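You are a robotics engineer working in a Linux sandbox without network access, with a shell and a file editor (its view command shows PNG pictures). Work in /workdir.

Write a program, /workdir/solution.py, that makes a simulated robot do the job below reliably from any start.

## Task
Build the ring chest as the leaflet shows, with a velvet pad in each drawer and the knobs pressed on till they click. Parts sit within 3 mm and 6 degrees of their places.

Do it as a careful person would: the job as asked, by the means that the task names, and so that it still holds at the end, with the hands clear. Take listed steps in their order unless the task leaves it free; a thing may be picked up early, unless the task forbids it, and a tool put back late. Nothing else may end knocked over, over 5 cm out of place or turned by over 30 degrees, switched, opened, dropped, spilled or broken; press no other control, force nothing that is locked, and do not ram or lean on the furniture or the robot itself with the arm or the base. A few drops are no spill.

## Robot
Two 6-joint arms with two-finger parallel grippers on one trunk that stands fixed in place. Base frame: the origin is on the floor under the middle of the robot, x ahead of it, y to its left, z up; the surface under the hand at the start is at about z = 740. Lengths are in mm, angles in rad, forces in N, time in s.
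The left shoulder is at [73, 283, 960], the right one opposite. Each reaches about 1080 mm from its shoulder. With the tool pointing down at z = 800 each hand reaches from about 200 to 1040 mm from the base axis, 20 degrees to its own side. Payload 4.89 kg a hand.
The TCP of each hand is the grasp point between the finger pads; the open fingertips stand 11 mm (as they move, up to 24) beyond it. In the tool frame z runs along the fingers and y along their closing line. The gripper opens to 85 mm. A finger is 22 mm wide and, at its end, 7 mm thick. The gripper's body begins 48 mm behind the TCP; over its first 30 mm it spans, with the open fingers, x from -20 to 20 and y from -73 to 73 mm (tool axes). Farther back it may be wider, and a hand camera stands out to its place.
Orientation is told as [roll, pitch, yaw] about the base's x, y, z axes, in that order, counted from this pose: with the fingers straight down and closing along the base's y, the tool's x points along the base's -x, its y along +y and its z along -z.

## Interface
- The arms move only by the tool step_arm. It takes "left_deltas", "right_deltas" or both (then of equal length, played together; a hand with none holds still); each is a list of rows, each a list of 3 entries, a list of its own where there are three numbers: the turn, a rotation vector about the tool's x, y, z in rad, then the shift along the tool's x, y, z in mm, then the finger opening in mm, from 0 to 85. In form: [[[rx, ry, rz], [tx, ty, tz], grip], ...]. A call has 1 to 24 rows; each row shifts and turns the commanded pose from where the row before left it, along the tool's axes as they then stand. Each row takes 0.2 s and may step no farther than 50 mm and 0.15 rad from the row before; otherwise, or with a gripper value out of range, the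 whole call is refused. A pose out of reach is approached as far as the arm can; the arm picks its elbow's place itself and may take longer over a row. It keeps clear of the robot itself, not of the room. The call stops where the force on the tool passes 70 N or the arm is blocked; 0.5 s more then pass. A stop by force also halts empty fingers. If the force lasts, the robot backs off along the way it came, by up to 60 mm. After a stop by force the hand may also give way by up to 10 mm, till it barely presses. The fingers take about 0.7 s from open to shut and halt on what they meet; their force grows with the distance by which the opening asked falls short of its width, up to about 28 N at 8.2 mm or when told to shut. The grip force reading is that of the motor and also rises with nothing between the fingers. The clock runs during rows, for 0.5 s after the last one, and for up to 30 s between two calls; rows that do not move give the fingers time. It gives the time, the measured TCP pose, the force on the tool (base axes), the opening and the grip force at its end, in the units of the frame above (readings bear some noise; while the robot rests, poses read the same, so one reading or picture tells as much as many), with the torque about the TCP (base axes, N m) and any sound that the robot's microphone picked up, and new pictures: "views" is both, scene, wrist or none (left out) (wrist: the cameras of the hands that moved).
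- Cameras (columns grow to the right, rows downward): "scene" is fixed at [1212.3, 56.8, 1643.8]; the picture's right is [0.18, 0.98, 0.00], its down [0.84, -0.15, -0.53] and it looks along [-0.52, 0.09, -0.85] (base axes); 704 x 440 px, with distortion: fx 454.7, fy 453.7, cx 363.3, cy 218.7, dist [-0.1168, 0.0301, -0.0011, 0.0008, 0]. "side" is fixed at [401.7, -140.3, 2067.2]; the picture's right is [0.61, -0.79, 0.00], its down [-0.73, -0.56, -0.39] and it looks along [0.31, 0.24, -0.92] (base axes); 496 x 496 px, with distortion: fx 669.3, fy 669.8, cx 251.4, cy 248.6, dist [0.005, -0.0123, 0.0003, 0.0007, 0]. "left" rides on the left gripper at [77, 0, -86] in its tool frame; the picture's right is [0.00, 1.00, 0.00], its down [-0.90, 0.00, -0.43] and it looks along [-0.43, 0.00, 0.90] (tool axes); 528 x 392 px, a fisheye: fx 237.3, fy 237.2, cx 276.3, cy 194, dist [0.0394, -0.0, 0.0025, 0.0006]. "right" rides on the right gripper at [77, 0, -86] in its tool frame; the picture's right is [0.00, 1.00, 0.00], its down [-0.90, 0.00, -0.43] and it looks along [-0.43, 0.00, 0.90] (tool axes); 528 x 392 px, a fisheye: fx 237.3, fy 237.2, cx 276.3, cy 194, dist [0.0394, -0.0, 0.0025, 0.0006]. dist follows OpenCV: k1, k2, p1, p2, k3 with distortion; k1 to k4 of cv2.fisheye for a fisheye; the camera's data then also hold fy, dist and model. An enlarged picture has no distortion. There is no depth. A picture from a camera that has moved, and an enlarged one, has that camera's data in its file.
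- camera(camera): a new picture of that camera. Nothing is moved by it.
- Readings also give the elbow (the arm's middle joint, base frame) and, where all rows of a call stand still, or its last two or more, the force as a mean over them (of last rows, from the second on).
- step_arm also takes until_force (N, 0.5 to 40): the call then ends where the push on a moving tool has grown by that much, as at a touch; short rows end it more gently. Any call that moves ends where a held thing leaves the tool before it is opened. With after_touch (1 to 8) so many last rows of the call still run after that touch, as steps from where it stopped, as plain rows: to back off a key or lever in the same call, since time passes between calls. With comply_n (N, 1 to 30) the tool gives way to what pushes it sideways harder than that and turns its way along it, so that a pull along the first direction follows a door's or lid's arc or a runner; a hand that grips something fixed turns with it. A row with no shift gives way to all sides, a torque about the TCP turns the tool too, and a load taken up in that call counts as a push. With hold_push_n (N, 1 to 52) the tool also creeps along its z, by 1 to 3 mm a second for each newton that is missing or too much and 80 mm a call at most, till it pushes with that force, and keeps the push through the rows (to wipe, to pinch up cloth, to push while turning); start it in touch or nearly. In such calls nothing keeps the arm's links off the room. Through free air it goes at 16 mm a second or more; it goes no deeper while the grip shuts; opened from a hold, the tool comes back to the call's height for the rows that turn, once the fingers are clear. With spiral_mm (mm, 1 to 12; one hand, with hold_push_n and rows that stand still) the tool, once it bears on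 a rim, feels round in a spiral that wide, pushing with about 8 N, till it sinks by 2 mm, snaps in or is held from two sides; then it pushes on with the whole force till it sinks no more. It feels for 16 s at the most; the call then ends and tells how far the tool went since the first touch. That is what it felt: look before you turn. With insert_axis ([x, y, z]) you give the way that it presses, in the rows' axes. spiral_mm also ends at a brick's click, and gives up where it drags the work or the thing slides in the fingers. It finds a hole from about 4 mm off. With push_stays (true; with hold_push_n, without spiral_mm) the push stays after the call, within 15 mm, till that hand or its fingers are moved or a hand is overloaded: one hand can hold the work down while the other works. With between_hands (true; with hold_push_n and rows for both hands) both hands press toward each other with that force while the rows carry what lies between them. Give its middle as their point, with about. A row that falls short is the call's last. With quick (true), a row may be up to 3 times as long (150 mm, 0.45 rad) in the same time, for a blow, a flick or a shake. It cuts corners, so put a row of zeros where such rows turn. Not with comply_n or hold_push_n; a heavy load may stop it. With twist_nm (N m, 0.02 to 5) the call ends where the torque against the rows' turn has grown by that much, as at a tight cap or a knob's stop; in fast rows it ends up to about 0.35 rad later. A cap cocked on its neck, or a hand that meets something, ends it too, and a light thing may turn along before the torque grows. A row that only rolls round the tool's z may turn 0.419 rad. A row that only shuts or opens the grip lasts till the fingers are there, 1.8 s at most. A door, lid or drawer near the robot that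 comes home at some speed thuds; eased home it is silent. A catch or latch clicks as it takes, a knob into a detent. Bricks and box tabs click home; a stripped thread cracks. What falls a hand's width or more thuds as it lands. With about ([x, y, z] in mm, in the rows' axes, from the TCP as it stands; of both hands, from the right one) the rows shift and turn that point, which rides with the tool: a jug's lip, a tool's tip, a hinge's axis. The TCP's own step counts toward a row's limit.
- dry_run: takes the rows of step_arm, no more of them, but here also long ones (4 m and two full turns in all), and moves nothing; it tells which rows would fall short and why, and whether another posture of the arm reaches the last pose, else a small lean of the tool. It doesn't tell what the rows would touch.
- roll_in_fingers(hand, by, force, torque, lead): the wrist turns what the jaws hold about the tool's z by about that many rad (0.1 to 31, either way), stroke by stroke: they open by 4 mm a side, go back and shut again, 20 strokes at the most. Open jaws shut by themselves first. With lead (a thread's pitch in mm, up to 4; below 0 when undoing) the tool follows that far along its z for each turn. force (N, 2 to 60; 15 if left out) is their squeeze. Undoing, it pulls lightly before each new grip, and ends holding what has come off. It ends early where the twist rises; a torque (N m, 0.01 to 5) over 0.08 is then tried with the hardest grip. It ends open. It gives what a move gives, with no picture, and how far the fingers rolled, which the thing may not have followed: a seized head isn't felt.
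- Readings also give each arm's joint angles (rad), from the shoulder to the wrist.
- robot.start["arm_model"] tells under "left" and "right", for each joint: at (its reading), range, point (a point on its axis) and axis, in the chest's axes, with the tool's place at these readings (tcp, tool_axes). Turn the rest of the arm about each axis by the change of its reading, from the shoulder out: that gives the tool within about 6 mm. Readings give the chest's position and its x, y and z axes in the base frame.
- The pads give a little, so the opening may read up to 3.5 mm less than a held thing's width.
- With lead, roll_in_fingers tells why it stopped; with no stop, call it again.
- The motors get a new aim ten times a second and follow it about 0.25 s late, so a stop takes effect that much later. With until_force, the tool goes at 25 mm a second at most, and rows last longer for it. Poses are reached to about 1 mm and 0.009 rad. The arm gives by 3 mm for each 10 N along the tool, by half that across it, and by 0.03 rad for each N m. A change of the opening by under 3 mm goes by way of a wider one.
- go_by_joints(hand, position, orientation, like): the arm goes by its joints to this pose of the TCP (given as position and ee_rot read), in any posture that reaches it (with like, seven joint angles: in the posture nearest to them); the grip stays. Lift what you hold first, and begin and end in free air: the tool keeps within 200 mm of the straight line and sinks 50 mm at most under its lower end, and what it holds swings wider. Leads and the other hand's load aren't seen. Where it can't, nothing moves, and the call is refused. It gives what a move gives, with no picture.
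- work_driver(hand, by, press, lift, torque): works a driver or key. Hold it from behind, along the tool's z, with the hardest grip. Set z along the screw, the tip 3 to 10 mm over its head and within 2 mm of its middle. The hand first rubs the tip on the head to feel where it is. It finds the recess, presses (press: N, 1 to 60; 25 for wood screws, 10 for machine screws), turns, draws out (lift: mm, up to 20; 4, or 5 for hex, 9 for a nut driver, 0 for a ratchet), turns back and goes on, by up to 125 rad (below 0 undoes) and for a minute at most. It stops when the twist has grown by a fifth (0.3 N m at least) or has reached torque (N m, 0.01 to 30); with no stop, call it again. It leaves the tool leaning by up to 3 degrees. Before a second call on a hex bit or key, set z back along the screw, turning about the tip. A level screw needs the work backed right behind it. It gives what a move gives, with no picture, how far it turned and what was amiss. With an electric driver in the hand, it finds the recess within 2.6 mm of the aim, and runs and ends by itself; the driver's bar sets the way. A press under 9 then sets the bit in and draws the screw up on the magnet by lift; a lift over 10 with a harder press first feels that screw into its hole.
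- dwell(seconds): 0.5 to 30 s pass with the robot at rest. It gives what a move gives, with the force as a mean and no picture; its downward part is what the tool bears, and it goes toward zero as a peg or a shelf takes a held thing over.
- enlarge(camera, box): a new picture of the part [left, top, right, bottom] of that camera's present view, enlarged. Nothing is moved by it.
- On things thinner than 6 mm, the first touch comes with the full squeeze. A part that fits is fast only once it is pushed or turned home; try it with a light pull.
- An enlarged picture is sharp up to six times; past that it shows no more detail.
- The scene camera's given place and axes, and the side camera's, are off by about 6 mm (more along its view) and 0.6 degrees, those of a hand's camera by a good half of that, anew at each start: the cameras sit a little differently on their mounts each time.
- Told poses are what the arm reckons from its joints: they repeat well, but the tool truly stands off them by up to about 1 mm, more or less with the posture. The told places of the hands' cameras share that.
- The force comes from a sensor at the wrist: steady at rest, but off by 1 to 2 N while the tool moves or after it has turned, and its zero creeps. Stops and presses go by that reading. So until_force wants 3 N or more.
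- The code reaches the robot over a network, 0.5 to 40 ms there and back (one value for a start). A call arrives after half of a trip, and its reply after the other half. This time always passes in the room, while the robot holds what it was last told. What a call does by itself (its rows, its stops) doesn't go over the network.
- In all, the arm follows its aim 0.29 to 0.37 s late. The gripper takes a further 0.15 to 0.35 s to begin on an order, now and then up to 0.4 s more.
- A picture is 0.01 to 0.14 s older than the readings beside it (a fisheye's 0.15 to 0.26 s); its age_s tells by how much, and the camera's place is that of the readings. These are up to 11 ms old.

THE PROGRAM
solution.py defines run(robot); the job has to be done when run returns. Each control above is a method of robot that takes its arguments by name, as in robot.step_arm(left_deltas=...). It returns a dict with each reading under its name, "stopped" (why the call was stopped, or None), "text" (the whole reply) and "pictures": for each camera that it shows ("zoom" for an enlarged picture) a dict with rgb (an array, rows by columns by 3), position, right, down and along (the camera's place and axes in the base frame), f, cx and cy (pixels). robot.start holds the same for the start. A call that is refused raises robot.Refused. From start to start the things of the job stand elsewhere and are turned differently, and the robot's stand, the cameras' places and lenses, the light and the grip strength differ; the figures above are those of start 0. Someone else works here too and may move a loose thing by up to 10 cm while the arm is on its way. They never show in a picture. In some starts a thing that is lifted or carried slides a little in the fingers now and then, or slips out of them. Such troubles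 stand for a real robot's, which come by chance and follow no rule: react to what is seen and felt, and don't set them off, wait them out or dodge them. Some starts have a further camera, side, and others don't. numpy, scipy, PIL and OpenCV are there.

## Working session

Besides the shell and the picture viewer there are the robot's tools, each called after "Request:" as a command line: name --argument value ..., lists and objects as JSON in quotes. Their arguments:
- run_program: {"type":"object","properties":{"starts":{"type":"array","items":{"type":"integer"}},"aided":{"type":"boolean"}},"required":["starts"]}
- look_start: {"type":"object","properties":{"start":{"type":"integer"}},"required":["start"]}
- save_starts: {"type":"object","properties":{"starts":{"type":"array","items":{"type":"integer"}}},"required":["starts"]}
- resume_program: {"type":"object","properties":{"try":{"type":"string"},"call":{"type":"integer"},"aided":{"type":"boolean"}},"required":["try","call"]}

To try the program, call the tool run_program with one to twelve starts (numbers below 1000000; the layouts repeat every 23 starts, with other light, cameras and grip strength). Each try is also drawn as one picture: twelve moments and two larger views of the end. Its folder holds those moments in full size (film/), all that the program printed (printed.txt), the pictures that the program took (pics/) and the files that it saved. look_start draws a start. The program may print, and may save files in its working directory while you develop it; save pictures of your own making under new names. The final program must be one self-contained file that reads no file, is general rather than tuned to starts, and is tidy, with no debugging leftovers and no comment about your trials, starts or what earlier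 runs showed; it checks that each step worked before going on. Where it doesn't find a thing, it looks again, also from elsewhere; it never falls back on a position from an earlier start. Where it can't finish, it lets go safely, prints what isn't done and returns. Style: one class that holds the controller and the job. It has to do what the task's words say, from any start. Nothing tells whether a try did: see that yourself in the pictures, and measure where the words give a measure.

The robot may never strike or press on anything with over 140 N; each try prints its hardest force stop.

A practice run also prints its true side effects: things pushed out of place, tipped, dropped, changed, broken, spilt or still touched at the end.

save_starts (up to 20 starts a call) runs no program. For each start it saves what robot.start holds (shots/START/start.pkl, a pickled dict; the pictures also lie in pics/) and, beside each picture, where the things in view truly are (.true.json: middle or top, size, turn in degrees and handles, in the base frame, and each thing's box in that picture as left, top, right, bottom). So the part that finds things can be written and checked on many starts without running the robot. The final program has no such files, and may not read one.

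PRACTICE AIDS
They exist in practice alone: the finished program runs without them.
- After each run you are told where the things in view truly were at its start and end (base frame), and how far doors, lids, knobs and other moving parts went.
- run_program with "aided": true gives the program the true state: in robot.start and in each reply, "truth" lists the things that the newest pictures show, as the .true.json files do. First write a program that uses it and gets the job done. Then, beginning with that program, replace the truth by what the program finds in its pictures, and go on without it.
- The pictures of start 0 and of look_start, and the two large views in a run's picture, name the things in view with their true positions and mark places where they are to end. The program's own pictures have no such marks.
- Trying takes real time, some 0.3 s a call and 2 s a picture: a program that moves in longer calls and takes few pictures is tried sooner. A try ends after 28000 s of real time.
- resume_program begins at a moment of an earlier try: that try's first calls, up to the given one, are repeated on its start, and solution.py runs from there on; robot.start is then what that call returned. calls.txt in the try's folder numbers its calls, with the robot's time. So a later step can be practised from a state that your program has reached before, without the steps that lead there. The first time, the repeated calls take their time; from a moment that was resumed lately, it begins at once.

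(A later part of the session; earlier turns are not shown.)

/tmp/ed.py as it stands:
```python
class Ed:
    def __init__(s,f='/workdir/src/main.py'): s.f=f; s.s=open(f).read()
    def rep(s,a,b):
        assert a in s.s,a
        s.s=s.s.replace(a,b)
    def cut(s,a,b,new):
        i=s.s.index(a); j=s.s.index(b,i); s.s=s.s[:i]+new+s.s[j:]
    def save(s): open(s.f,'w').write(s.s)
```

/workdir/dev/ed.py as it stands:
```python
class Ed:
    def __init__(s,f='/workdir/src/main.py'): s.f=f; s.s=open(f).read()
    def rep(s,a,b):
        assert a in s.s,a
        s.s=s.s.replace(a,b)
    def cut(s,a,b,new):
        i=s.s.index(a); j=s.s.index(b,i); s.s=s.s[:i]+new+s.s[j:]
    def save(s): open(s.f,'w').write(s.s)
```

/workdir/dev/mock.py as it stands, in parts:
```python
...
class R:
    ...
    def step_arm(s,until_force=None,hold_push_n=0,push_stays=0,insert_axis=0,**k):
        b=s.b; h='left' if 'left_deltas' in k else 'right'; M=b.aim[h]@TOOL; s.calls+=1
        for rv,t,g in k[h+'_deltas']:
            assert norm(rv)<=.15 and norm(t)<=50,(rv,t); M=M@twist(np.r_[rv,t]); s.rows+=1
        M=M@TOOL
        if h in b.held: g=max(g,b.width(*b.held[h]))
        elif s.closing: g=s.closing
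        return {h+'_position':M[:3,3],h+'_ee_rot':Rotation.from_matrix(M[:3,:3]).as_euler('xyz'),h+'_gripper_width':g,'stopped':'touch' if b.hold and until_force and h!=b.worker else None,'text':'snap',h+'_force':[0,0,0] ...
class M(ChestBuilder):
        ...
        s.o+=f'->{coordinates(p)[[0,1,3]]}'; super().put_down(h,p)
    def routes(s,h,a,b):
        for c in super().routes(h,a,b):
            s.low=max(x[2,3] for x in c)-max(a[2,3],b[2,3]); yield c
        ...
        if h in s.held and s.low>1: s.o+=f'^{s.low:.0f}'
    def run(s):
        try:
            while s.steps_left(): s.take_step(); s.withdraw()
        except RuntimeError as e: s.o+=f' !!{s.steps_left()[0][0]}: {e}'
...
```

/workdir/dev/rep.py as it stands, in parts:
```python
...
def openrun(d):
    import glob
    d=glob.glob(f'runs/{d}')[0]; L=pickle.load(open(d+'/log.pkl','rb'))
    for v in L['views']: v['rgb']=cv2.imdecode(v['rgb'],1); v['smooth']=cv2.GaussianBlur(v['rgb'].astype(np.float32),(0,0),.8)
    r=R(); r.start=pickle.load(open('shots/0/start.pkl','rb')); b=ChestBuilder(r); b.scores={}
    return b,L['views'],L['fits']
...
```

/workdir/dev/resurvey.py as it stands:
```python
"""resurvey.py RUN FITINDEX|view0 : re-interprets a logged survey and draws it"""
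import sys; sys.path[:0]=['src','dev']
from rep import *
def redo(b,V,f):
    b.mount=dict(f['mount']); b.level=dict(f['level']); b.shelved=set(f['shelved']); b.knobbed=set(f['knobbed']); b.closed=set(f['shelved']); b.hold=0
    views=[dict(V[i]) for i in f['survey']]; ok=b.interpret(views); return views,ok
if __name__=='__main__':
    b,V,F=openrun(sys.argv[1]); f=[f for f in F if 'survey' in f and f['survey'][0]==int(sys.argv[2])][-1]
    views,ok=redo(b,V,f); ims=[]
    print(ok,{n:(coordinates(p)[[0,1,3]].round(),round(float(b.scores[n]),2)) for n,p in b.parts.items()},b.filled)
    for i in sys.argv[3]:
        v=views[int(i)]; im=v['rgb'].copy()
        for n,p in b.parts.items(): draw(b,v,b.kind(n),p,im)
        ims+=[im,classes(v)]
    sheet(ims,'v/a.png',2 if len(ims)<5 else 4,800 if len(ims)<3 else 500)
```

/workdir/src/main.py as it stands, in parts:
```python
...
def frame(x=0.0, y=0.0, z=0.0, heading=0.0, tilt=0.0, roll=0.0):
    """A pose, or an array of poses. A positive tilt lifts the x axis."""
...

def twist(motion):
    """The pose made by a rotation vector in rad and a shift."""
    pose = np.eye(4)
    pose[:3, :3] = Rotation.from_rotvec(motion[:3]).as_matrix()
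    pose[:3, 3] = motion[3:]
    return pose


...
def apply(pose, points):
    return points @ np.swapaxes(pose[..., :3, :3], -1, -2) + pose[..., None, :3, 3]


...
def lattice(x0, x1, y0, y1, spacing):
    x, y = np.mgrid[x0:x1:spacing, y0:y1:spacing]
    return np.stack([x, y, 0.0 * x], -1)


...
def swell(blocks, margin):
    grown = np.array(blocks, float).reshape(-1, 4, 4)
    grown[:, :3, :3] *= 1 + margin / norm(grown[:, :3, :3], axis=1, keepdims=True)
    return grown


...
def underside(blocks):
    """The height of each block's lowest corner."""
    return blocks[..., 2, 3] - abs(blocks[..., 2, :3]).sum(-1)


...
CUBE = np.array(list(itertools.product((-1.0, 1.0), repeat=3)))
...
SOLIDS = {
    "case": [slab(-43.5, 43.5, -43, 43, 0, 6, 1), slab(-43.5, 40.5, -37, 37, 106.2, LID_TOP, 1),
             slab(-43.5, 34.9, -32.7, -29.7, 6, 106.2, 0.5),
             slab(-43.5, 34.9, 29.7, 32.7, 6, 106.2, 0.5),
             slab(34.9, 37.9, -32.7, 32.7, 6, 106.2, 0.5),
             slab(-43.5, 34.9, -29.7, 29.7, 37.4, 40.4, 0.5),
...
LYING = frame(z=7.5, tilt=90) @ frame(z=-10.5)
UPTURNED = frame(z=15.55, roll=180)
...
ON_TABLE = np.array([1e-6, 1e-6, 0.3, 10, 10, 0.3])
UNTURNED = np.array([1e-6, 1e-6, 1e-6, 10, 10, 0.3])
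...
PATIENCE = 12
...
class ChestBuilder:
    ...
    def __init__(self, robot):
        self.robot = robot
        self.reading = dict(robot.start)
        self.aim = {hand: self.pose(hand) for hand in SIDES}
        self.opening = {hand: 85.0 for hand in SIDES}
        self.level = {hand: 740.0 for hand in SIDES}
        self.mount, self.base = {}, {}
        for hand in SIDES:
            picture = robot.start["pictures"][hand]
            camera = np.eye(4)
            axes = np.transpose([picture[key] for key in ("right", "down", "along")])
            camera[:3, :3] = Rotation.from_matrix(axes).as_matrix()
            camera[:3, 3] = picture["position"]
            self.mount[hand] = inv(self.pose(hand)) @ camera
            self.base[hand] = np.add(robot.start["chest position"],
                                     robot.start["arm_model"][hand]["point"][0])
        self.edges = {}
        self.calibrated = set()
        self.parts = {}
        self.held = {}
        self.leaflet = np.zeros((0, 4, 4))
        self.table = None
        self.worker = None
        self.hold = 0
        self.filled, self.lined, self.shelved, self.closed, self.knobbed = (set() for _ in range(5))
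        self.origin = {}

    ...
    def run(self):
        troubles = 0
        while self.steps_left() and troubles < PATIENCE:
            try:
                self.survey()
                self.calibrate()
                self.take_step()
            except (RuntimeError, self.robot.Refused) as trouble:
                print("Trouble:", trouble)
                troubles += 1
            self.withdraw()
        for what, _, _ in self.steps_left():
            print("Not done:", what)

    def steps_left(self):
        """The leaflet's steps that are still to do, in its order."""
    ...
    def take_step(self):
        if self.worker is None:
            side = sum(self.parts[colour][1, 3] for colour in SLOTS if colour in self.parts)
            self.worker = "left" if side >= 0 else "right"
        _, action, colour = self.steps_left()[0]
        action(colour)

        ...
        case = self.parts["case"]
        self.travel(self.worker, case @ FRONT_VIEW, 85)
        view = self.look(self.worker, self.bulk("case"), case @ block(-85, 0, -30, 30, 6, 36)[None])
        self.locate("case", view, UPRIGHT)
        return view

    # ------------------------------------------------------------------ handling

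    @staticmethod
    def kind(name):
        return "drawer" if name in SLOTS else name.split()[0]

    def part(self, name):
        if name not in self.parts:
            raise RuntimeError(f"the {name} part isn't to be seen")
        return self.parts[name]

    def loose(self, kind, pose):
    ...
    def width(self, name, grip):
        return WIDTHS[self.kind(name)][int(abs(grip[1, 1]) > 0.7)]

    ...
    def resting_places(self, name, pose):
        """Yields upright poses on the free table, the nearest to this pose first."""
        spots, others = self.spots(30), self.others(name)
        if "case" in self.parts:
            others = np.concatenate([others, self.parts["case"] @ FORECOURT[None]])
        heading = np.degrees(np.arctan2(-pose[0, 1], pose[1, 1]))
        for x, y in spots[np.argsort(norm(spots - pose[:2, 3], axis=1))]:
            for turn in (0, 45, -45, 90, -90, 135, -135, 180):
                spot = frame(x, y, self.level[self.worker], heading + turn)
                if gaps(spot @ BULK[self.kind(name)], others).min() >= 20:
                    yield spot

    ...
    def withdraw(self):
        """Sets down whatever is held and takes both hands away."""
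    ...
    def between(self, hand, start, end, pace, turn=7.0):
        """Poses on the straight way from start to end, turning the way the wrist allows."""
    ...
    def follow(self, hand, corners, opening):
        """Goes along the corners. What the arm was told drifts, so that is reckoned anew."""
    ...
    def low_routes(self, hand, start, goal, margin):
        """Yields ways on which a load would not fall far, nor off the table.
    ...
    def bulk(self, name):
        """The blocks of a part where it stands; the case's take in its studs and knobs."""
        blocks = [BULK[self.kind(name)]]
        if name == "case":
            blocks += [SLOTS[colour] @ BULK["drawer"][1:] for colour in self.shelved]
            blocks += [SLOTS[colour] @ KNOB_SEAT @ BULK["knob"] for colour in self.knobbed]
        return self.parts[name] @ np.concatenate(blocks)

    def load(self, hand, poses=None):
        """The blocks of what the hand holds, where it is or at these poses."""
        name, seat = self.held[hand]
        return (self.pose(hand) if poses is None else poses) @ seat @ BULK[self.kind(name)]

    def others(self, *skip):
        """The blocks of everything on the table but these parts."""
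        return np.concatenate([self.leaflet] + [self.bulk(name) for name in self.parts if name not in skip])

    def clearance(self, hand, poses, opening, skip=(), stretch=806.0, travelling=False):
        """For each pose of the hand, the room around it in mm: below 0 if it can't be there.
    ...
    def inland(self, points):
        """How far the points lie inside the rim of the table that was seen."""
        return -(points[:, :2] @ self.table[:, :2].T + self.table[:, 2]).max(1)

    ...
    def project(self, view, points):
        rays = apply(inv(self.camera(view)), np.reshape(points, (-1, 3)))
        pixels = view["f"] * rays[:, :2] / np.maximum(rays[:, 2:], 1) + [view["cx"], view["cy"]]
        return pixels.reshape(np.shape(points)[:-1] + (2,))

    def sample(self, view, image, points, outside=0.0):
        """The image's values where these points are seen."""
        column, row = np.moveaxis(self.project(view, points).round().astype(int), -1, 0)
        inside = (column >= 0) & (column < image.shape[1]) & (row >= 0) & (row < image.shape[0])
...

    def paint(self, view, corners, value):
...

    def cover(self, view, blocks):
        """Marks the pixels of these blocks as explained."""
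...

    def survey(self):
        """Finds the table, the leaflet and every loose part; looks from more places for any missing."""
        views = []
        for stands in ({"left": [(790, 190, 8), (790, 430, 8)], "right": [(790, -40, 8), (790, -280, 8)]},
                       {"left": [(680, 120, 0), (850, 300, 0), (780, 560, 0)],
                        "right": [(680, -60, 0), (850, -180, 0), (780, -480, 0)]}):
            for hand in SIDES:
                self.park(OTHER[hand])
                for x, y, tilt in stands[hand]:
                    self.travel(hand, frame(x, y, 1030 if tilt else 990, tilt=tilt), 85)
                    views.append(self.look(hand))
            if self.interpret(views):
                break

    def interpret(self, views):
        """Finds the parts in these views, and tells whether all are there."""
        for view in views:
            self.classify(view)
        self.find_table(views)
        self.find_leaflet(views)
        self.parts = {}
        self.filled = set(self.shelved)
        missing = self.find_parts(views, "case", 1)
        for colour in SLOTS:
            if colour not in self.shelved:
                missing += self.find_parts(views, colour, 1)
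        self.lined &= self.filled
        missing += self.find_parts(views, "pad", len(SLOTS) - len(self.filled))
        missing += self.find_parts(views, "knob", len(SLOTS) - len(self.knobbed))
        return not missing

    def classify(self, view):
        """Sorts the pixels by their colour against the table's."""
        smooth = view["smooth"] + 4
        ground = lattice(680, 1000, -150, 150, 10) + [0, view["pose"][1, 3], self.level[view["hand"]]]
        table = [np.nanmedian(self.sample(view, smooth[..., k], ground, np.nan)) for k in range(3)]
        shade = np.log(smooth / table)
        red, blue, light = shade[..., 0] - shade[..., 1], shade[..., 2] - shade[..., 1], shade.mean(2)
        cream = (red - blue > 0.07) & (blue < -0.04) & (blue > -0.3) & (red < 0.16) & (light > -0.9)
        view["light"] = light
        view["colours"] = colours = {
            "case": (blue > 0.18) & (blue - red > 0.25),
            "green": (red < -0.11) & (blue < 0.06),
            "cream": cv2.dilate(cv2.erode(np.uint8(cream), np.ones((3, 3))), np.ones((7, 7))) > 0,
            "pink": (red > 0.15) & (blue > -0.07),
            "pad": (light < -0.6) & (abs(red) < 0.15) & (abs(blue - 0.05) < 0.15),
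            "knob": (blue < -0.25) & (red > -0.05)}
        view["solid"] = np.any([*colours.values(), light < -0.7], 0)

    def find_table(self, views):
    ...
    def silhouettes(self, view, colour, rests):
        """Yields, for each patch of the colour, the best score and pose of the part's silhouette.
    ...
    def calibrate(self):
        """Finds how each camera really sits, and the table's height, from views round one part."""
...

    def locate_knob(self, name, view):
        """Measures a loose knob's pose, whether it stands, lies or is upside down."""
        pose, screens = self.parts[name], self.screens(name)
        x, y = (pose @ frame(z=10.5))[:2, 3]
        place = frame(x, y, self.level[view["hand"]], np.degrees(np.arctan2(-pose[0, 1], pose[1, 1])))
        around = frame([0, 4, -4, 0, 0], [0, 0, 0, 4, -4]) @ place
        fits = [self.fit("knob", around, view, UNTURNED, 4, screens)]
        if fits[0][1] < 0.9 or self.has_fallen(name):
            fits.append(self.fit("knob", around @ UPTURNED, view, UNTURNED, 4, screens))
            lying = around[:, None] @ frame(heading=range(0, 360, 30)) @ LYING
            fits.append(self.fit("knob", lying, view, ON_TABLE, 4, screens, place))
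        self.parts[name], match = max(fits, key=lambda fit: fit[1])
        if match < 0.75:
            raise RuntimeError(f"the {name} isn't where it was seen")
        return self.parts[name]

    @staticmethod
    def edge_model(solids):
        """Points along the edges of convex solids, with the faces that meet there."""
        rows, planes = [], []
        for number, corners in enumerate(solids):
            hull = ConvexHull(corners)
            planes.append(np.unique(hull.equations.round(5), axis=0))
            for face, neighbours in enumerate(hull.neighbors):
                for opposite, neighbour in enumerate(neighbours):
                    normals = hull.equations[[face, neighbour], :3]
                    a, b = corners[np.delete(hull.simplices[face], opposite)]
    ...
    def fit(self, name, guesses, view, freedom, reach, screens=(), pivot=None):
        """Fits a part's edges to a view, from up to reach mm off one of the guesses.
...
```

```bash
cd /workdir && grep -E "survey|=====|pick|put|Trouble" runs/020_start3/printed.txt | cut -c1-230 | sed -n 10,30p; OMP_NUM_THREADS=1 python3 dev/resurvey.py 020_start28 17 0123
```

```text
#113 t=238.8 survey [30, 33] case(800,180,-30) cream(734,448,-3) pink(848,399,-23) pad0(796,-159,-5) pad1(954,-61,2) knob0(893,191,0) knob1(699,-123,0) knob2(682,18,-0) min 0.87 
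#113 t=238.8 ===== the pad in the cream drawer 386
#113 t=238.8 pick left pad 0 [ 791.9  -158.99  774.46   -4.68   12.     -0.  ]
Trouble: the fingers closed to 8 mm on the pad 0
#131 t=277.9 survey [35, 38] case(800,180,-30) cream(734,448,-3) pink(848,399,-23) pad0(803,-217,-5) pad1(954,-61,2) knob0(699,-124,0) knob1(683,19,-0) knob2(891,191,0) min 0.86 
#131 t=277.9 ===== the pad in the cream drawer 434
#131 t=277.9 pick left pad 0 [ 793.47 -215.79  775.06   -4.82   24.     -0.  ]
#159 t=339.1 survey [43, 46] case(801,180,-30) pink(848,398,-23) pad0(734,451,-3) pad1(952,-62,2) knob0(683,18,-0) knob1(699,-123,0) knob2(892,191,-0) min 0.86 
#173 t=365.2 survey [43, 52] case(800,179,-30) cream(734,449,-3) pink(848,399,-23) pad0(952,-62,2) knob0(893,191,-0) knob1(683,18,-0) knob2(698,-123,0) min 0.84 {'cream'}
#173 t=365.2 ===== the pad in the cream drawer 570
#186 t=391.7 survey [54, 57] case(801,180,-30) pink(848,399,-23) pad0(734,452,-3) pad1(952,-62,2) knob0(699,-124,0) knob1(683,18,-0) knob2(893,192,-0) min 0.86 
#200 t=417.7 survey [54, 63] case(800,180,-30) cream(734,449,-3) pink(848,399,-23) pad0(952,-62,2) knob0(699,-123,0) knob1(683,18,-0) knob2(893,191,-0) min 0.84 {'cream'}
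#200 t=417.7 ===== the pad in the cream drawer 642
#213 t=444.4 survey [65, 68] case(801,180,-30) pink(848,399,-23) pad0(734,451,-3) pad1(954,-61,2) knob0(699,-123,0) knob1(893,191,0) knob2(683,18,-0) min 0.88 
#227 t=470.8 survey [65, 74] case(800,180,-30) cream(734,448,-3) pink(848,399,-23) pad0(954,-61,2) knob0(683,18,-0) knob1(699,-122,0) knob2(893,191,0) min 0.88 {'cream'}
#227 t=470.8 ===== the pad in the cream drawer 717
#240 t=497.6 survey [76, 79] case(801,180,-30) pink(848,399,-23) pad0(734,451,-3) pad1(954,-61,2) knob0(699,-123,0) knob1(683,18,-0) knob2(893,191,0) min 0.88 
#254 t=524.1 survey [76, 85] case(800,180,-30) cream(734,449,-3) pink(848,399,-23) pad0(954,-61,2) knob0(683,18,-0) knob1(893,191,-0) knob2(699,-123,0) min 0.85 {'cream'}
#254 t=524.1 ===== the pad in the cream drawer 792
#267 t=551.1 survey [87, 90] case(801,180,-30) pink(849,398,-23) pad0(734,451,-3) pad1(954,-62,2) knob0(699,-124,-0) knob1(891,191,-0) knob2(683,18,-0) min 0.86 
#281 t=577.6 survey [87, 96] case(800,180,-30) cream(734,449,-3) pink(848,399,-23) pad0(954,-62,2) knob0(893,192,-0) knob1(699,-124,-0) knob2(683,18,-0) min 0.83 {'cream'}
True {'case': (array([862.,  73., 110.]), 0.94), 'green': (array([676.,  81.,   6.]), 0.79), 'cream': (array([685., 281., -28.]), 0.85), 'pink': (array([885., 301.,  -5.]), 0.98), 'pad 0': (array([ 908., -324.,   17.]), 0.94), 'pad 1': (array([693., -43., -92.]), 0.9), 'pad 2': (array([990.,  55., -77.]), 0.68), 'knob 0': (array([ 850., -223.,    0.]), 0.95), 'knob 1': (array([ 964., -379.,    0.]), 0.93), 'knob 2': (array([ 906., -209.,   -0.]), 0.88)} set()
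```

View /workdir/v/a.png

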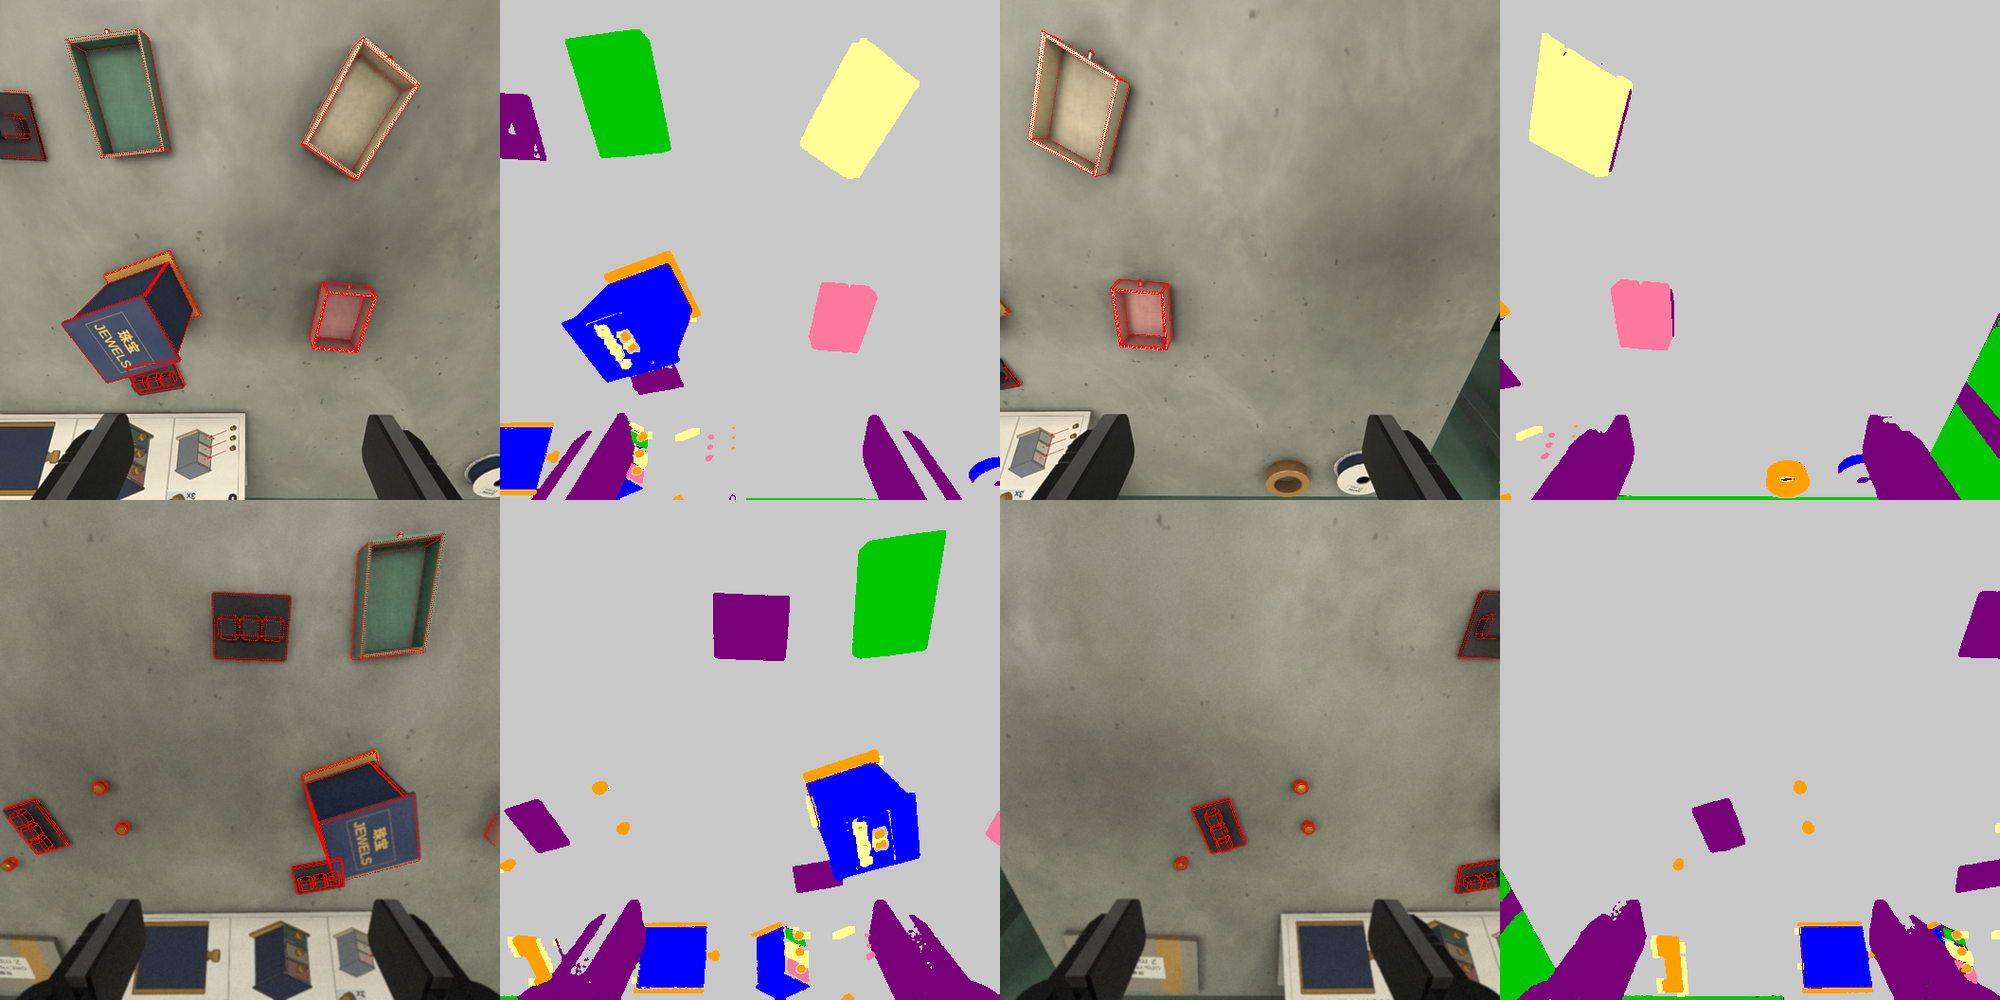

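```bash
cd /workdir && python3 - <<'E'
import sys; sys.path.insert(0,'dev')
from ed import Ed
e=Ed()
e.cut("        troubles = 0\n","        for what, _, _ in self.steps_left():",'''        for _ in range(len(self.steps_left()) + PATIENCE):
            if not self.steps_left():
                break
            try:
                self.survey()
                self.calibrate()
                self.take_step()
            except (RuntimeError, self.robot.Refused) as trouble:
                print("Trouble:", trouble)
            self.withdraw()
''')
e.rep('''            if self.interpret(views):
                break
''','''            if self.interpret(views):
                break
        self.lined &= self.filled
''')
e.rep('''        self.lined &= self.filled
        missing +=''','''        missing +=''')
e.rep('''        for view in views:
            self.classify(view)
        self.find_table(views)''','''        for view in views:
            hand = view["hand"]
            ground = lattice(680, 1000, -150, 150, 10) + [0, view["pose"][1, 3], self.level[hand]]
            self.tint[hand] = [np.nanmedian(self.sample(view, channel, ground, np.nan))
                               for channel in cv2.split(view["smooth"])]
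            self.classify(view)
        self.find_table(views)''')
e.cut('''        smooth = view["smooth"] + 4
''','''        red, blue, light =''','''        shade = np.log((view["smooth"] + 4) / np.add(self.tint[view["hand"]], 4))
''')
e.rep("        self.mount, self.base = {}, {}\n","        self.mount, self.base, self.tint = {}, {}, {}\n")
e.cut("    def locate_knob(self","    @staticmethod\n    def edge_model",'''    def locate_knob(self, name, view):
        """Measures a loose knob's pose, whether it stands, lies or is upside down."""
        self.classify(view)
        view["open"] = np.zeros(view["light"].shape, np.uint8)
        self.paint(view, apply(swell(self.bulk(name), 9), CUBE)[0], 1)
        self.cover(view, self.others(name))
        brass, screens = view["colours"]["knob"] & (view["open"] > 0), self.screens(name)
        level = frame(heading=np.degrees(np.arctan2(-self.parts[name][0, 1], self.parts[name][1, 1])))
        best = 0.8, None
        for rests, freedom in (([level], UNTURNED), ([level @ UPTURNED], UNTURNED),
                               (frame(heading=range(0, 360, 10)) @ LYING, ON_TABLE)):
            score, pose = max(self.silhouettes(view, "knob", rests), key=lambda find: find[0], default=(0, None))
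            if score > 0.5:
                pose = self.fit("knob", pose, view, freedom, 1.5, screens, frame(*pose[:3, 3]))[0]
                shape = np.zeros_like(view["open"])
                for corners in SOLIDS["knob"]:
                    cv2.fillConvexPoly(shape, cv2.convexHull(np.int32(self.project(view, apply(pose, corners)))), 1)
                overlap = (shape & brass).sum() / (shape & view["open"] | brass).sum()
                self.scores[name, len(self.scores)] = score, overlap
                best = max(best, (overlap, pose), key=lambda find: find[0])
        if best[1] is None:
            raise RuntimeError(f"the {name} isn't where it was seen")
        self.parts[name] = best[1]
        return best[1]

''')
e.save()
E
cat > dev/knobs.py <<'E'
import sys,glob,os; sys.path[:0]=['src','dev']
from resurvey import *
from multiprocessing import Pool
def one(d):
    b,V,F=openrun(os.path.basename(d)); out=[]; seen=set()
    for i,f in enumerate(F):
        if 'survey' in f: S=f; continue
        if f['kind']!='knob' or f['views'][0] in seen or not np.allclose(f['a'][0],UNTURNED): continue
        seen.add(f['views'][0]); v=V[f['views'][0]]; h=v['hand']; b.mount=dict(f['mount']); b.level=dict(f['level']); b.parts=dict(S['parts'])
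        w=[V[k] for k in S['survey'] if V[k]['hand']==h][-1]; b.tint[h]=[np.nanmedian(b.sample(w,c,lattice(680,1000,-150,150,10)+[0,w['pose'][1,3],740],np.nan)) for c in cv2.split(w['smooth'])]
        g=np.reshape(f['pose'],(-1,4,4))[0]; n=min((n for n in b.parts if 'knob' in n),key=lambda n:norm(b.parts[n][:3,3]-g[:3,3])); b.parts[n]=g; b.scores={}
        try: p=b.locate_knob(n,v); r=f"up {p[2,2]:.0f} d {(p-f['out'][0])[:3,3]}"
        except RuntimeError: r='NOT FOUND'
        out.append(f"{d[5:]} fit{i} "+' | '.join('%.2f %.3f'%x for x in b.scores.values())+' '+r)
    return out
if __name__=='__main__': print('\n'.join(sum(Pool(2).map(one,sorted(glob.glob('runs/'+sys.argv[1])),1),[])))
E
time OMP_NUM_THREADS=1 python3 dev/knobs.py '020*'
```

```text
020_start27 fit88 0.98 0.962 | 0.85 0.903 | 0.72 0.841 up 1 d [ 0.  0. -0.]
020_start27 fit108 0.84 0.844 | 0.72 0.797 | 0.64 0.746 up 1 d [-0.  0.  0.]
020_start27 fit128 0.98 0.965 | 0.85 0.907 | 0.74 0.843 up 1 d [-0. -0.  0.]
020_start28 fit97 0.98 0.961 | 0.86 0.905 | 0.80 0.827 up 1 d [-0.  0.  0.]
020_start28 fit98 0.98 0.961 | 0.85 0.899 | 0.71 0.816 up 1 d [-0. -0.  0.]
020_start28 fit118 0.98 0.961 | 0.86 0.902 | 0.79 0.786 up 1 d [ 0.  0. -0.]
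020_start28 fit119 0.98 0.963 | 0.85 0.828 | 0.72 0.815 up 1 d [ 0. -0. -0.]
020_start28 fit141 0.98 0.963 | 0.85 0.902 | 0.78 0.842 up 1 d [-0. -0.  0.]
020_start28 fit142 0.98 0.963 | 0.85 0.827 | 0.71 0.806 up 1 d [-0.  0.  0.]
020_start29 fit77 0.99 0.968 | 0.85 0.908 | 0.74 0.830 up 1 d [-0.  0. -0.]
020_start29 fit97 0.98 0.961 | 0.85 0.901 | 0.73 0.823 up 1 d [-0.  0.  0.]
020_start29 fit117 0.98 0.959 | 0.85 0.905 | 0.73 0.843 up 1 d [-0.  0.  0.]
020_start3 fit99 0.98 0.963 | 0.85 0.827 | 0.78 0.815 up 1 d [-0. -0. -0.]
020_start3 fit119 0.98 0.961 | 0.86 0.830 | 0.73 0.808 up 1 d [-0.  0. -0.]
020_start3 fit139 0.98 0.961 | 0.86 0.827 | 0.72 0.812 up 1 d [-0.  0.  0.]
020_start30 fit79 0.98 0.960 | 0.85 0.901 | 0.73 0.827 up 1 d [ 0. -0. -0.]
020_start30 fit99 0.98 0.960 | 0.85 0.903 | 0.72 0.827 up 1 d [ 0. -0. -0.]
020_start30 fit119 0.99 0.968 | 0.84 0.906 | 0.73 0.842 up 1 d [ 0. -0. -0.]
020_start32 fit72 0.98 0.966 | 0.85 0.820 | 0.72 0.826 up 1 d [ 0.  0. -0.]
020_start32 fit92 0.98 0.962 | 0.85 0.826 | 0.71 0.812 up 1 d [ 0.  0. -0.]
020_start32 fit112 0.98 0.962 | 0.85 0.897 | 0.73 0.820 up 1 d [ 0. -0. -0.]
020_start34 fit84 0.98 0.964 | 0.85 0.903 | 0.74 0.838 up 1 d [-0.  0.  0.]
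020_start34 fit104 0.98 0.963 | 0.85 0.899 | 0.75 0.821 up 1 d [ 0. -0.  0.]
020_start34 fit124 0.98 0.961 | 0.85 0.901 | 0.75 0.797 up 1 d [-0. -0. -0.]
020_start35 fit77 0.99 0.966 | 0.84 0.906 | 0.74 0.849 up 1 d [ 0. -0. -0.]
020_start35 fit97 0.99 0.970 | 0.85 0.910 | 0.75 0.848 up 1 d [ 0.  0. -0.]
020_start35 fit106 0.64 0.746 | 0.74 0.863 | 0.96 0.958 up -0 d [ -8.23 -10.51   7.48]
020_start35 fit152 0.64 0.748 | 0.76 0.864 | 0.96 0.962 up 0 d [ -6.16 -11.77   7.56]
020_start35 fit155 0.99 0.969 | 0.85 0.908 | 0.73 0.836 up 1 d [ 0. -0. -0.]
020_start35 fit175 0.64 0.752 | 0.76 0.865 | 0.96 0.961 up -0 d [-5.34 -9.99  7.66]
020_start35 fit178 0.68 0.753 | 0.88 0.887 | 0.95 0.972 up 0 d [ -6.17 -11.68   7.51]
020_start35 fit181 0.99 0.963 | 0.85 0.909 | 0.82 0.857 up 1 d [-0.  0. -0.]
020_start36 fit75 0.98 0.965 | 0.84 0.906 | 0.77 0.858 up 1 d [ 0. -0.  0.]
020_start36 fit95 0.98 0.964 | 0.84 0.908 | 0.75 0.855 up 1 d [0. 0. 0.]
020_start36 fit115 0.98 0.962 | 0.84 0.905 | 0.73 0.842 up 1 d [ 0. -0. -0.]
020_start37 fit80 0.98 0.962 | 0.84 0.905 | 0.77 0.828 up 1 d [ 0. -0. -0.]
020_start37 fit100 0.98 0.960 | 0.85 0.902 | 0.81 0.845 up 1 d [-0. -0. -0.]
020_start37 fit120 0.98 0.961 | 0.84 0.901 | 0.73 0.832 up 1 d [ 0. -0. -0.]
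020_start38 fit85 0.99 0.971 | 0.85 0.891 | 0.74 0.824 up 1 d [-0. -0.  0.]
020_start38 fit105 0.98 0.960 | 0.85 0.906 | 0.79 0.840 up 1 d [-0. -0.  0.]
020_start38 fit106 0.99 0.970 | 0.85 0.897 | 0.73 0.839 up 1 d [-0.  0.  0.]
020_start38 fit126 0.98 0.960 | 0.85 0.901 | 0.78 0.791 up 1 d [-0. -0.  0.]
020_start38 fit127 0.98 0.966 | 0.84 0.902 | 0.76 0.843 up 1 d [-0.  0.  0.]
real	0m12.776s
user	0m21.076s
sys	0m1.909s
```

```bash
cd /workdir && python3 - <<'E'
import sys; sys.path.insert(0,'dev')
from ed import Ed
e=Ed()
e.cut("        brass, screens = view","    @staticmethod\n    def edge_model",'''        level = frame(heading=self.heading(self.parts[name]))
        rests = [level, level @ UPTURNED, *frame(heading=range(0, 360, 10)) @ LYING]
        score, pose = max(self.silhouettes(view, "knob", rests), key=lambda find: find[0], default=(0, None))
        if score < 0.7:
            raise RuntimeError(f"the {name} isn't where it was seen")
        freedom = UNTURNED if abs(pose[2, 2]) > 0.5 else ON_TABLE
        self.parts[name] = self.fit("knob", pose, view, freedom, 1.5, self.screens(name), frame(*pose[:3, 3]))[0]
        return self.parts[name]

''')
e.rep("self.heading(self.parts[name])","heading_of(self.parts[name])")
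e.rep('''        heading = np.degrees(np.arctan2(-pose[0, 1], pose[1, 1]))
''','')
e.rep("self.level[self.worker], heading + turn)","self.level[self.worker], heading_of(pose) + turn)")
e.rep('''def twist(motion):''','''def heading_of(pose):
    """The heading of a pose whose y is level, however it is tilted."""
    return np.degrees(np.arctan2(-pose[0, 1], pose[1, 1]))


def twist(motion):''')
e.save()
e=Ed('dev/mock.py')
e.cut("    def routes(s","    def run(s)",'''    def follow(s,h,c,*a):
        if h in s.held:
            P=np.concatenate([s.between(h,p,q,5) for p,q in zip([s.aim[h]]+c,c)]); z=underside(s.load(h,P[:,None])).min(1)-740
            d=norm(np.diff(s.load(h,P[:,None])[:,0,:3,3],axis=0),axis=1); hi=d[z[1:]>max(z[0],z[-1])+3].sum()
            if d.sum()>30: s.o+=f'({d.sum():.0f}'+(f' ^{z.max():.0f}x{hi:.0f}' if hi else '')+(f' h{d[z[1:]>45].sum():.0f}' if z[-1]>45 else '')+')'
        super().follow(h,c,*a)
''')
e.rep("g=max(g,b.width(*b.held[h]))","g=b.width(*b.held[h])")
e.save()
E
cat > dev/mockall.sh <<'E'
cd /workdir; (OMP_NUM_THREADS=1 python3 dev/mock.py 0 1 2 3 4 5 6 7 8 9 10 11 > /tmp/m1.txt 2>&1 &  OMP_NUM_THREADS=1 python3 dev/mock.py 12 13 14 15 16 17 18 19 20 21 22 > /tmp/m2.txt 2>&1; wait); cat /tmp/m1.txt /tmp/m2.txt
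E
sh dev/mockall.sh;  grep -E "=====|pick|put|Trouble|lifted" runs/020_start35/printed.txt | cut -c1-130 | tail -22
```

```text
0 4s 188c 1936r  pL(384) cL->[820. 180. -75.](52) gL(290) pL(550 ^92x158) cL(136) pR->[920. -90. -45.](46) pL(835) pL(265 h54) kL(347) kL(440 h90) kL(196 h114)
1 5s 176c 1822r  pL(397 ^64x160) cL->[900.  40. -45.](113) gL(184) pL(888) cL(398) pL(556) pL(368 h49) kL(213) kL(168 h93) kL(281 h111)
2 8s 200c 2047r  pL(191) cL->[720.   0. -75.](361 ^36x184) gL(222) pL(376) cL(260) pR->[ 710. -240.  101.] pL(922 ^158x883) pL(451 h60) kL(248) kL(177 h90) kR->[ 950.  -90. -126.](81) kL(458 h121)
3 7s 188c 1914r  pL(375 ^64x137) cL->[800. 180. -30.](48) gL(132) pL(818 ^68x690) cL(252) pR->[920. -60.   2.] pL(697) pL(273 h52) kL(335) kL(333 h117) kL(466 h125)
4 8s 188c 1946r  pL(498 ^64x268) cL->[840. 160. -30.](97) gL(313 ^64x214) pL(751 ^64x89) cL(365 ^64x109) pR->[ 860. -180.  -46.](131) pL(638) pL(163 h53) kL(326) kL(300 h104) kL(487 h114)
5 12s 233c 2347r  pL(197) cL->[800. -60. -15.](142) gL(128) pL->[ 980.   60. -167.] pL(307) cL(408) pR->[ 770. -270.  -28.](146) pL(619) pL(353 h49) kR->[ 830. -240. -131.] kL(324) kR->[ 830. -210. -129.](75) kL(314 h86) kR->[ 830. -240. -130.](196) kL(363 h131)
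6 6s 188c 1910r  pL(378) cL->[900.  60. -60.] gL(129) pR->[ 890. -150.  -27.] pL(848 ^108x775) cL(330) pR(531) pL(204 h55) kL(306) kL(295 h87) kL(414 h118)
7 5s 180c 1890r  pL(414 ^64x100) cL->[860. 140. -75.](106) gL(254) pL(206) cL(173) pL(606) pL(219 h45) kL(225) kL(438 h84) kL(629 h373)
8 3s 169c 1798r  pL(407 ^64x202) gL(111) pL(525 ^64x97) cL(331) pL(701) pL(254 h52) kL(302) kL(353 h89) kL(438 h111)
9 5s 174c 1816r  pL(578 ^64x180) cL->[880. 100. -45.](61) gL(270 ^22x88) pL(250 ^64x105) cL(138) pL(643) pL(187 h50) kL(269) kL(196 h88) kL(564 h118)
10 9s 180c 1922r  pL(253) gL(334) pL(724) cL(515) pR->[ 710. -240.  -52.](279) pL(681) pL(457 h61) kL(236) kL(175 h90) kL(373 h127)
11 10s 188c 1941r  pL(317) cR->[880.   0. -75.] gL(451 ^64x169) pL(633 ^68x570) cL(312) pR->[ 860. -150.  121.](67) pL(637 ^108x588) pL(321 h59) kL(168) kL(149 h103) kL(320 h119)
12 4s 192c 2004r  pL(352) cL->[840. 200. -75.] gL(168 ^22x50) pL(636) cL(204) pR->[ 710. -240.   82.] pL(652) pL(182 h50) kL(394) kL(634 h287) kL(674 h122)
13 12s 202c 2055r  pL(690) cL->[800.  40. -15.] gL(256 ^36x164) pR->[ 860. -150.  -28.](151) pL(856 ^158x817) cL(511) pR->[ 860. -180.  -14.](87) pL(797 ^158x753) pL(318 h51) kL(324) kL(259 h84) kL(258 h110)
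14 9s 175c 1832r  pL(630 ^108x557) cL->[920.  60. -75.](336 ^36x314) gL(431) pL(258) cL(366) pL(733) pL(327 h74) kL(142) kL(298 h97) kL(264 ^120x76 h159)
15 4s 203c 2108r  pL(386 ^64x294) cL->[800.   0. -15.](101) gL(355 ^64x312) pL(409 ^64x161) cL(152) pL(831) pL(354 h68) kL(279) kR->[ 830.  -90. -120.] kL(290 h84) kR->[ 980.  -30. -126.](60) kL(447 h111)
16 6s 181c 1902r  pL(532 ^64x80) cL->[840. 160. -60.](73) gL(225) pL(734 ^68x607) cL(191) pR(574) pL(204 h67) kL(341) kL(389 h86) kL(557 h118)
17 5s 180c 1925r  pL(507) cR->[860. -80. -45.](66) gL(276) pR(705) cL(290) pL(797) pL(467 h49) kL(164) kL(223 h84) kL(327 h115)
18 3s 202c 2021r  pL(373) cL->[860. 120. -30.] gL(264) pL(355) cL(189) pR->[ 860. -120.  -78.] pL(760) pL(318 h56) kL(330) kL(455 h81) kR->[ 920. -120. -126.] kL(455 h120)
19 5s 180c 1881r  pL(634 ^64x277) cL->[860. 120. -60.](139) gL(212) pL(540 ^64x141) cL(520) pL(664) pL(214 h55) kL(141) kL(186 h81) kL(411 h116)
20 4s 189c 1932r  pL(150) cR->[ 840. -180.  -30.] gL(330 ^36x245) pR(319 ^64x132) cL(519) pR(407) pL(280 h53) kL(177) kL(170 h51) kR->[ 800. -270. -130.](86) kL(278 h123)
21 4s 188c 1907r  pL(232) cL->[820.  60. -45.] gL(214) pL(567 ^64x91) cL(302) pR->[ 860. -180.  -19.](39) pL(439 ^64x280) pL(211 h49) kL(255) kL(354 h90) kL(346 h119)
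22 6s 200c 2096r  pL(339 ^64x108) cL->[840. 160. -75.] gL(159) pL(680) cL(222) pR->[ 800. -180.   82.] pL(840) pL(277 h76) kL(283) kL(501 h85) kR->[ 920. -150. -121.](52) kL(654 h389)
#324 t=758.5 ===== the knob on the cream drawer 1164
#327 t=769.1 pick left knob 1 [ 880.2  -112.31  766.3  -165.    -50.      0.  ]
#334 t=791.3     lifted, width 14.8 True
Trouble: the knob 1 slipped out of the fingers
#346 t=817.4 ===== the knob on the cream drawer 1265
#349 t=828.1 pick left knob 1 [687.89 243.4  766.14  60.   -50.    -0.  ]
#356 t=856.3     lifted, width 15.1 True
Trouble: the knob doesn't click on the cream drawer
#420 t=988.9 put left [684.17 237.67 739.75  60.    -0.     0.  ]
#435 t=1020.8 ===== the knob on the cream drawer 1724
#448 t=1064.6 pick left knob 1 [687.43 245.17 766.13  60.   -50.     0.  ]
#451 t=1080.0     lifted, width 26.4 False
#451 t=1080.0 pick left knob 0 [ 862.07 -201.54  766.29  180.    -50.     -0.  ]
#458 t=1103.5     lifted, width 14.8 True
#486 t=1178.1 ===== the knob on the pink drawer 2000
#489 t=1188.6 pick left knob 0 [687.56 244.69 766.13  60.   -50.    -0.  ]
#492 t=1205.1     lifted, width 26.0 False
#492 t=1205.1 pick left knob 0 [ 683.07  241.9   767.6  -117.74   12.     -0.  ]
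#499 t=1230.3     lifted, width 14.8 True
#499 t=1230.3 put left [680.   240.   739.73 -72.74  -0.     0.  ]
#503 t=1240.2 pick left knob 0 [685.26 250.   766.13  62.26 -50.    -0.  ]
#510 t=1254.9     lifted, width 14.8 True
```

```bash
cd /workdir && python3 - <<'E'
import sys; sys.path.insert(0,'dev')
from ed import Ed
e=Ed()
e.cut("    def low_routes(self","    # ------------------------------------------------------------------ room",'''    def low_routes(self, hand, start, goal, margin):
        """Yields ways on which a load would not fall far, nor off the table.

        It goes from node to node of a grid, and is turned at one of them.
        """
        turns = np.array([start, *self.between(hand, start, goal, np.inf, 30)])
        loads = self.load(hand, turns[:, None])
        places = np.c_[loads[:, 0, :2, 3], underside(loads).min(1) - self.level[hand]]
        ends = places[[0, -1]]
        spots = np.vstack([ends[:, :2], self.spots(20, 25)])
        nodes = np.vstack([ends, [(*spot, z) for z in CARRY_HEIGHTS for spot in spots]])
        poses = frame(*np.moveaxis(nodes - places[:, None], 2, 0)) @ turns[:, None]
        opening = self.reading[hand + "_gripper_width"]
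        room = np.array([self.clearance(hand, each, opening, travelling=True) for each in poses])
        needed = np.where(KDTree(ends).query(nodes)[0] > 3 * margin, margin + 2, 2.5)
        risk = 1 + nodes[:, 2] / 12 + 3 * (self.inland(nodes) < 70) + (20 - room) / 5
        risk[room < needed] = np.inf
        links = KDTree(nodes).sparse_distance_matrix(KDTree(nodes), 46, output_type="coo_matrix")
        lengths, cost, trees = links.data + 1, 50 * risk.max(0), []
        for end, rate in enumerate(risk[[0, -1]]):
            links.data = lengths * (rate[links.row] + rate[links.col]) / 2
            costs, tree = dijkstra(links, indices=end, return_predecessors=True)
            cost += costs
            trees.append(tree)
        for node in np.argsort(cost)[:min(np.isfinite(cost).sum(), 100)]:
            paths = [[node], [node]]
            for path, tree in zip(paths, trees):
                while tree[path[-1]] >= 0:
                    path.append(tree[path[-1]])
            yield [*poses[0, paths[0][::-1]], *poses[:, node], *poses[-1, paths[1]]]

''')
e.rep('''HOVER = 70.0
''','''HOVER = 70.0
CARRY_HEIGHTS = (8, 20, 32, 46, 72, 100, 128)
''')
e.rep('''        When travelling, its load and the other arm count too.
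''','''        Height over the table counts threefold, as that is known best. When travelling, the
        hand's load and the other arm count too.
''')
e.rep("np.where(underside(blocks) > self.level[hand], free, -1).min(1)","np.minimum(free, 3 * (underside(blocks) - self.level[hand])).min(1)")
e.save()
E
sh dev/mockall.sh
```

```text
0 12s 187c 1922r  pL(557) cL->[820. 180. -75.](41) gL(284) pL(627 ^158x588) cL(136) pR->[920. -90. -45.](49) pL(819 ^158x775) pL(251 h42) kL(384) kL(495 h34) kL(166 h86)
1 11s 175c 1814r  pL(364) cL->[900.  40. -45.](118) gL(187) pL(832) cL(401) pL(556) pL(356 h47) kL(189) kL(143 h35) kL(279 h73)
2 15s 201c 2069r  pL(174) cL->[720.   0. -75.](323 ^32x190) gL(209) pL(333) cL(257) pR->[ 710. -240.  101.] pL(922 ^158x883) pL(440 h42) kL(273) kL(158 h34) kR->[ 950.  -90. -126.](86) kL(468 h75)
3 11s 188c 1895r  pL(525) cL->[800. 180. -30.](53) gL(133) pL(818 ^68x690) cL(238) pR->[920. -60.   2.] pL(706 ^158x662) pL(275 h32) kL(339) kL(261 h41) kL(427 h83)
4 15s 187c 1931r  pL(471) cL->[840. 160. -30.](101) gL(389 ^64x369) pL(815) cL(372 ^68x340) pR->[ 860. -180.  -46.](136) pL(795 ^108x722) pL(168 h32) kL(327) kL(257 h38) kL(485 h75)
5 19s 231c 2368r  pL(194) cL->[800. -60. -15.](146) gL(129) pL->[ 980.   60. -167.] pL(270) cL(405) pR->[ 770. -270.  -28.](151) pL(765) pL(360 h34) kR->[ 830. -240. -131.] kL(289) kR->[ 830. -210. -129.](79) kL(325 h39) kR->[ 830. -240. -130.](201) kL(354 h80)
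6 11s 187c 1902r  pL(443) cL->[900.  60. -60.] gL(129) pR->[ 890. -150.  -27.] pL(848 ^108x775) cL(325) pR(492) pL(194 h32) kL(295) kL(275 h41) kL(423 h75)
7 11s 181c 1919r  pL(627 ^158x583) cL->[860. 140. -75.](110) gL(252) pL(200) cL(168) pL(646) pL(228 h34) kL(179) kL(461 h34) kL(550 h78)
8 8s 170c 1789r  pL(372) gL(112) pL(548 ^68x511) cL(317) pL(711) pL(260 h35) kL(292) kL(379 h34) kL(380 h81)
9 9s 177c 1828r  pL(698 ^108x625) cL->[880. 100. -45.](65) gL(258) pL(233) cL(138) pL(643) pL(188 h34) kL(284) kL(155 h46) kL(561 h73)
10 15s 178c 1869r  pL(235) gL(330) pL(632) cL(479) pR->[ 710. -240.  -52.](276) pL(681) pL(429 h262) kL(240) kL(135 h42) kL(331 h78)
11 12s 188c 1952r  pL(307) cR->[880.   0. -75.] gL(467 ^64x453) pL(633 ^68x570) cL(309) pR->[ 860. -150.  121.](72) pL(637 ^108x588) pL(315 h34) kL(192) kL(144 h41) kL(354 h78)
12 11s 190c 1993r  pL(418) cL->[840. 200. -75.] gL(154) pL(795 ^158x751) cL(186) pR->[ 710. -240.   82.] pL(704) pL(183 h34) kL(391) kL(634 h287) kL(705 h78)
13 16s 205c 2078r  pL(563) cL->[800.  40. -15.] gL(260 ^32x141) pR->[ 860. -150.  -28.](155) pL(856 ^158x817) cL(528 ^68x475) pR->[ 860. -180.  -14.](91) pL(797 ^158x753) pL(386 h227) kL(341) kL(209 h39) kL(227 h78)
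14 11s 176c 1858r  pL(630 ^108x557) cL->[920.  60. -75.](257) gL(427) pL(470) cL(413) pL(733) pL(339 h42) kL(127) kL(310 h41) kL(234 h78)
15 12s 204c 2099r  pL(533 ^68x406) cL->[800.   0. -15.](105) gL(416 ^64x397) pL(352) cL(154) pL(767) pL(348 h34) kL(267) kR->[ 830.  -90. -120.] kL(293 h39) kR->[ 980.  -30. -126.](65) kL(486 h78)
16 11s 182c 1896r  pL(604 ^158x566) cL->[840. 160. -60.](77) gL(224) pL(734 ^68x607) cL(191) pR(475) pL(196 h32) kL(296) kL(364 h41) kL(563 h75)
17 13s 178c 1895r  pL(629) cR->[860. -80. -45.](71) gL(265) pR(717 ^158x673) cL(285) pL(781) pL(474 h34) kL(120) kL(207 h46) kL(309 h73)
18 10s 199c 1987r  pL(300) cL->[860. 120. -30.] gL(249) pL(496) cL(189) pR->[ 860. -120.  -78.] pL(801) pL(322 h32) kL(300) kL(445 h38) kR->[ 920. -120. -126.] kL(481 h75)
19 12s 179c 1843r  pL(574 ^158x530) cL->[860. 120. -60.](143) gL(215) pL(557) cL(491) pL(693) pL(214 h32) kL(167) kL(154 h46) kL(375 h86)
20 10s 188c 1908r  pL(122) cR->[ 840. -180.  -30.] gL(329 ^36x315) pR(304) cL(410 ^68x377) pR(364) pL(275 h49) kL(133) kL(151 h38) kR->[ 800. -270. -130.](91) kL(282 h75)
21 11s 189c 1915r  pL(221) cL->[820.  60. -45.] gL(215) pL(698 ^158x660) cL(289) pR->[ 860. -180.  -19.](44) pL(644 ^158x600) pL(205 h34) kL(261) kL(323 h46) kL(327 h73)
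22 13s 197c 2035r  pL(278) cL->[840. 160. -75.] gL(138) pL(680) cL(186) pR->[ 800. -180.   82.] pL(864) pL(281 h34) kL(253) kL(522 h34) kR->[ 920. -150. -121.](56) kL(654 h389)
```

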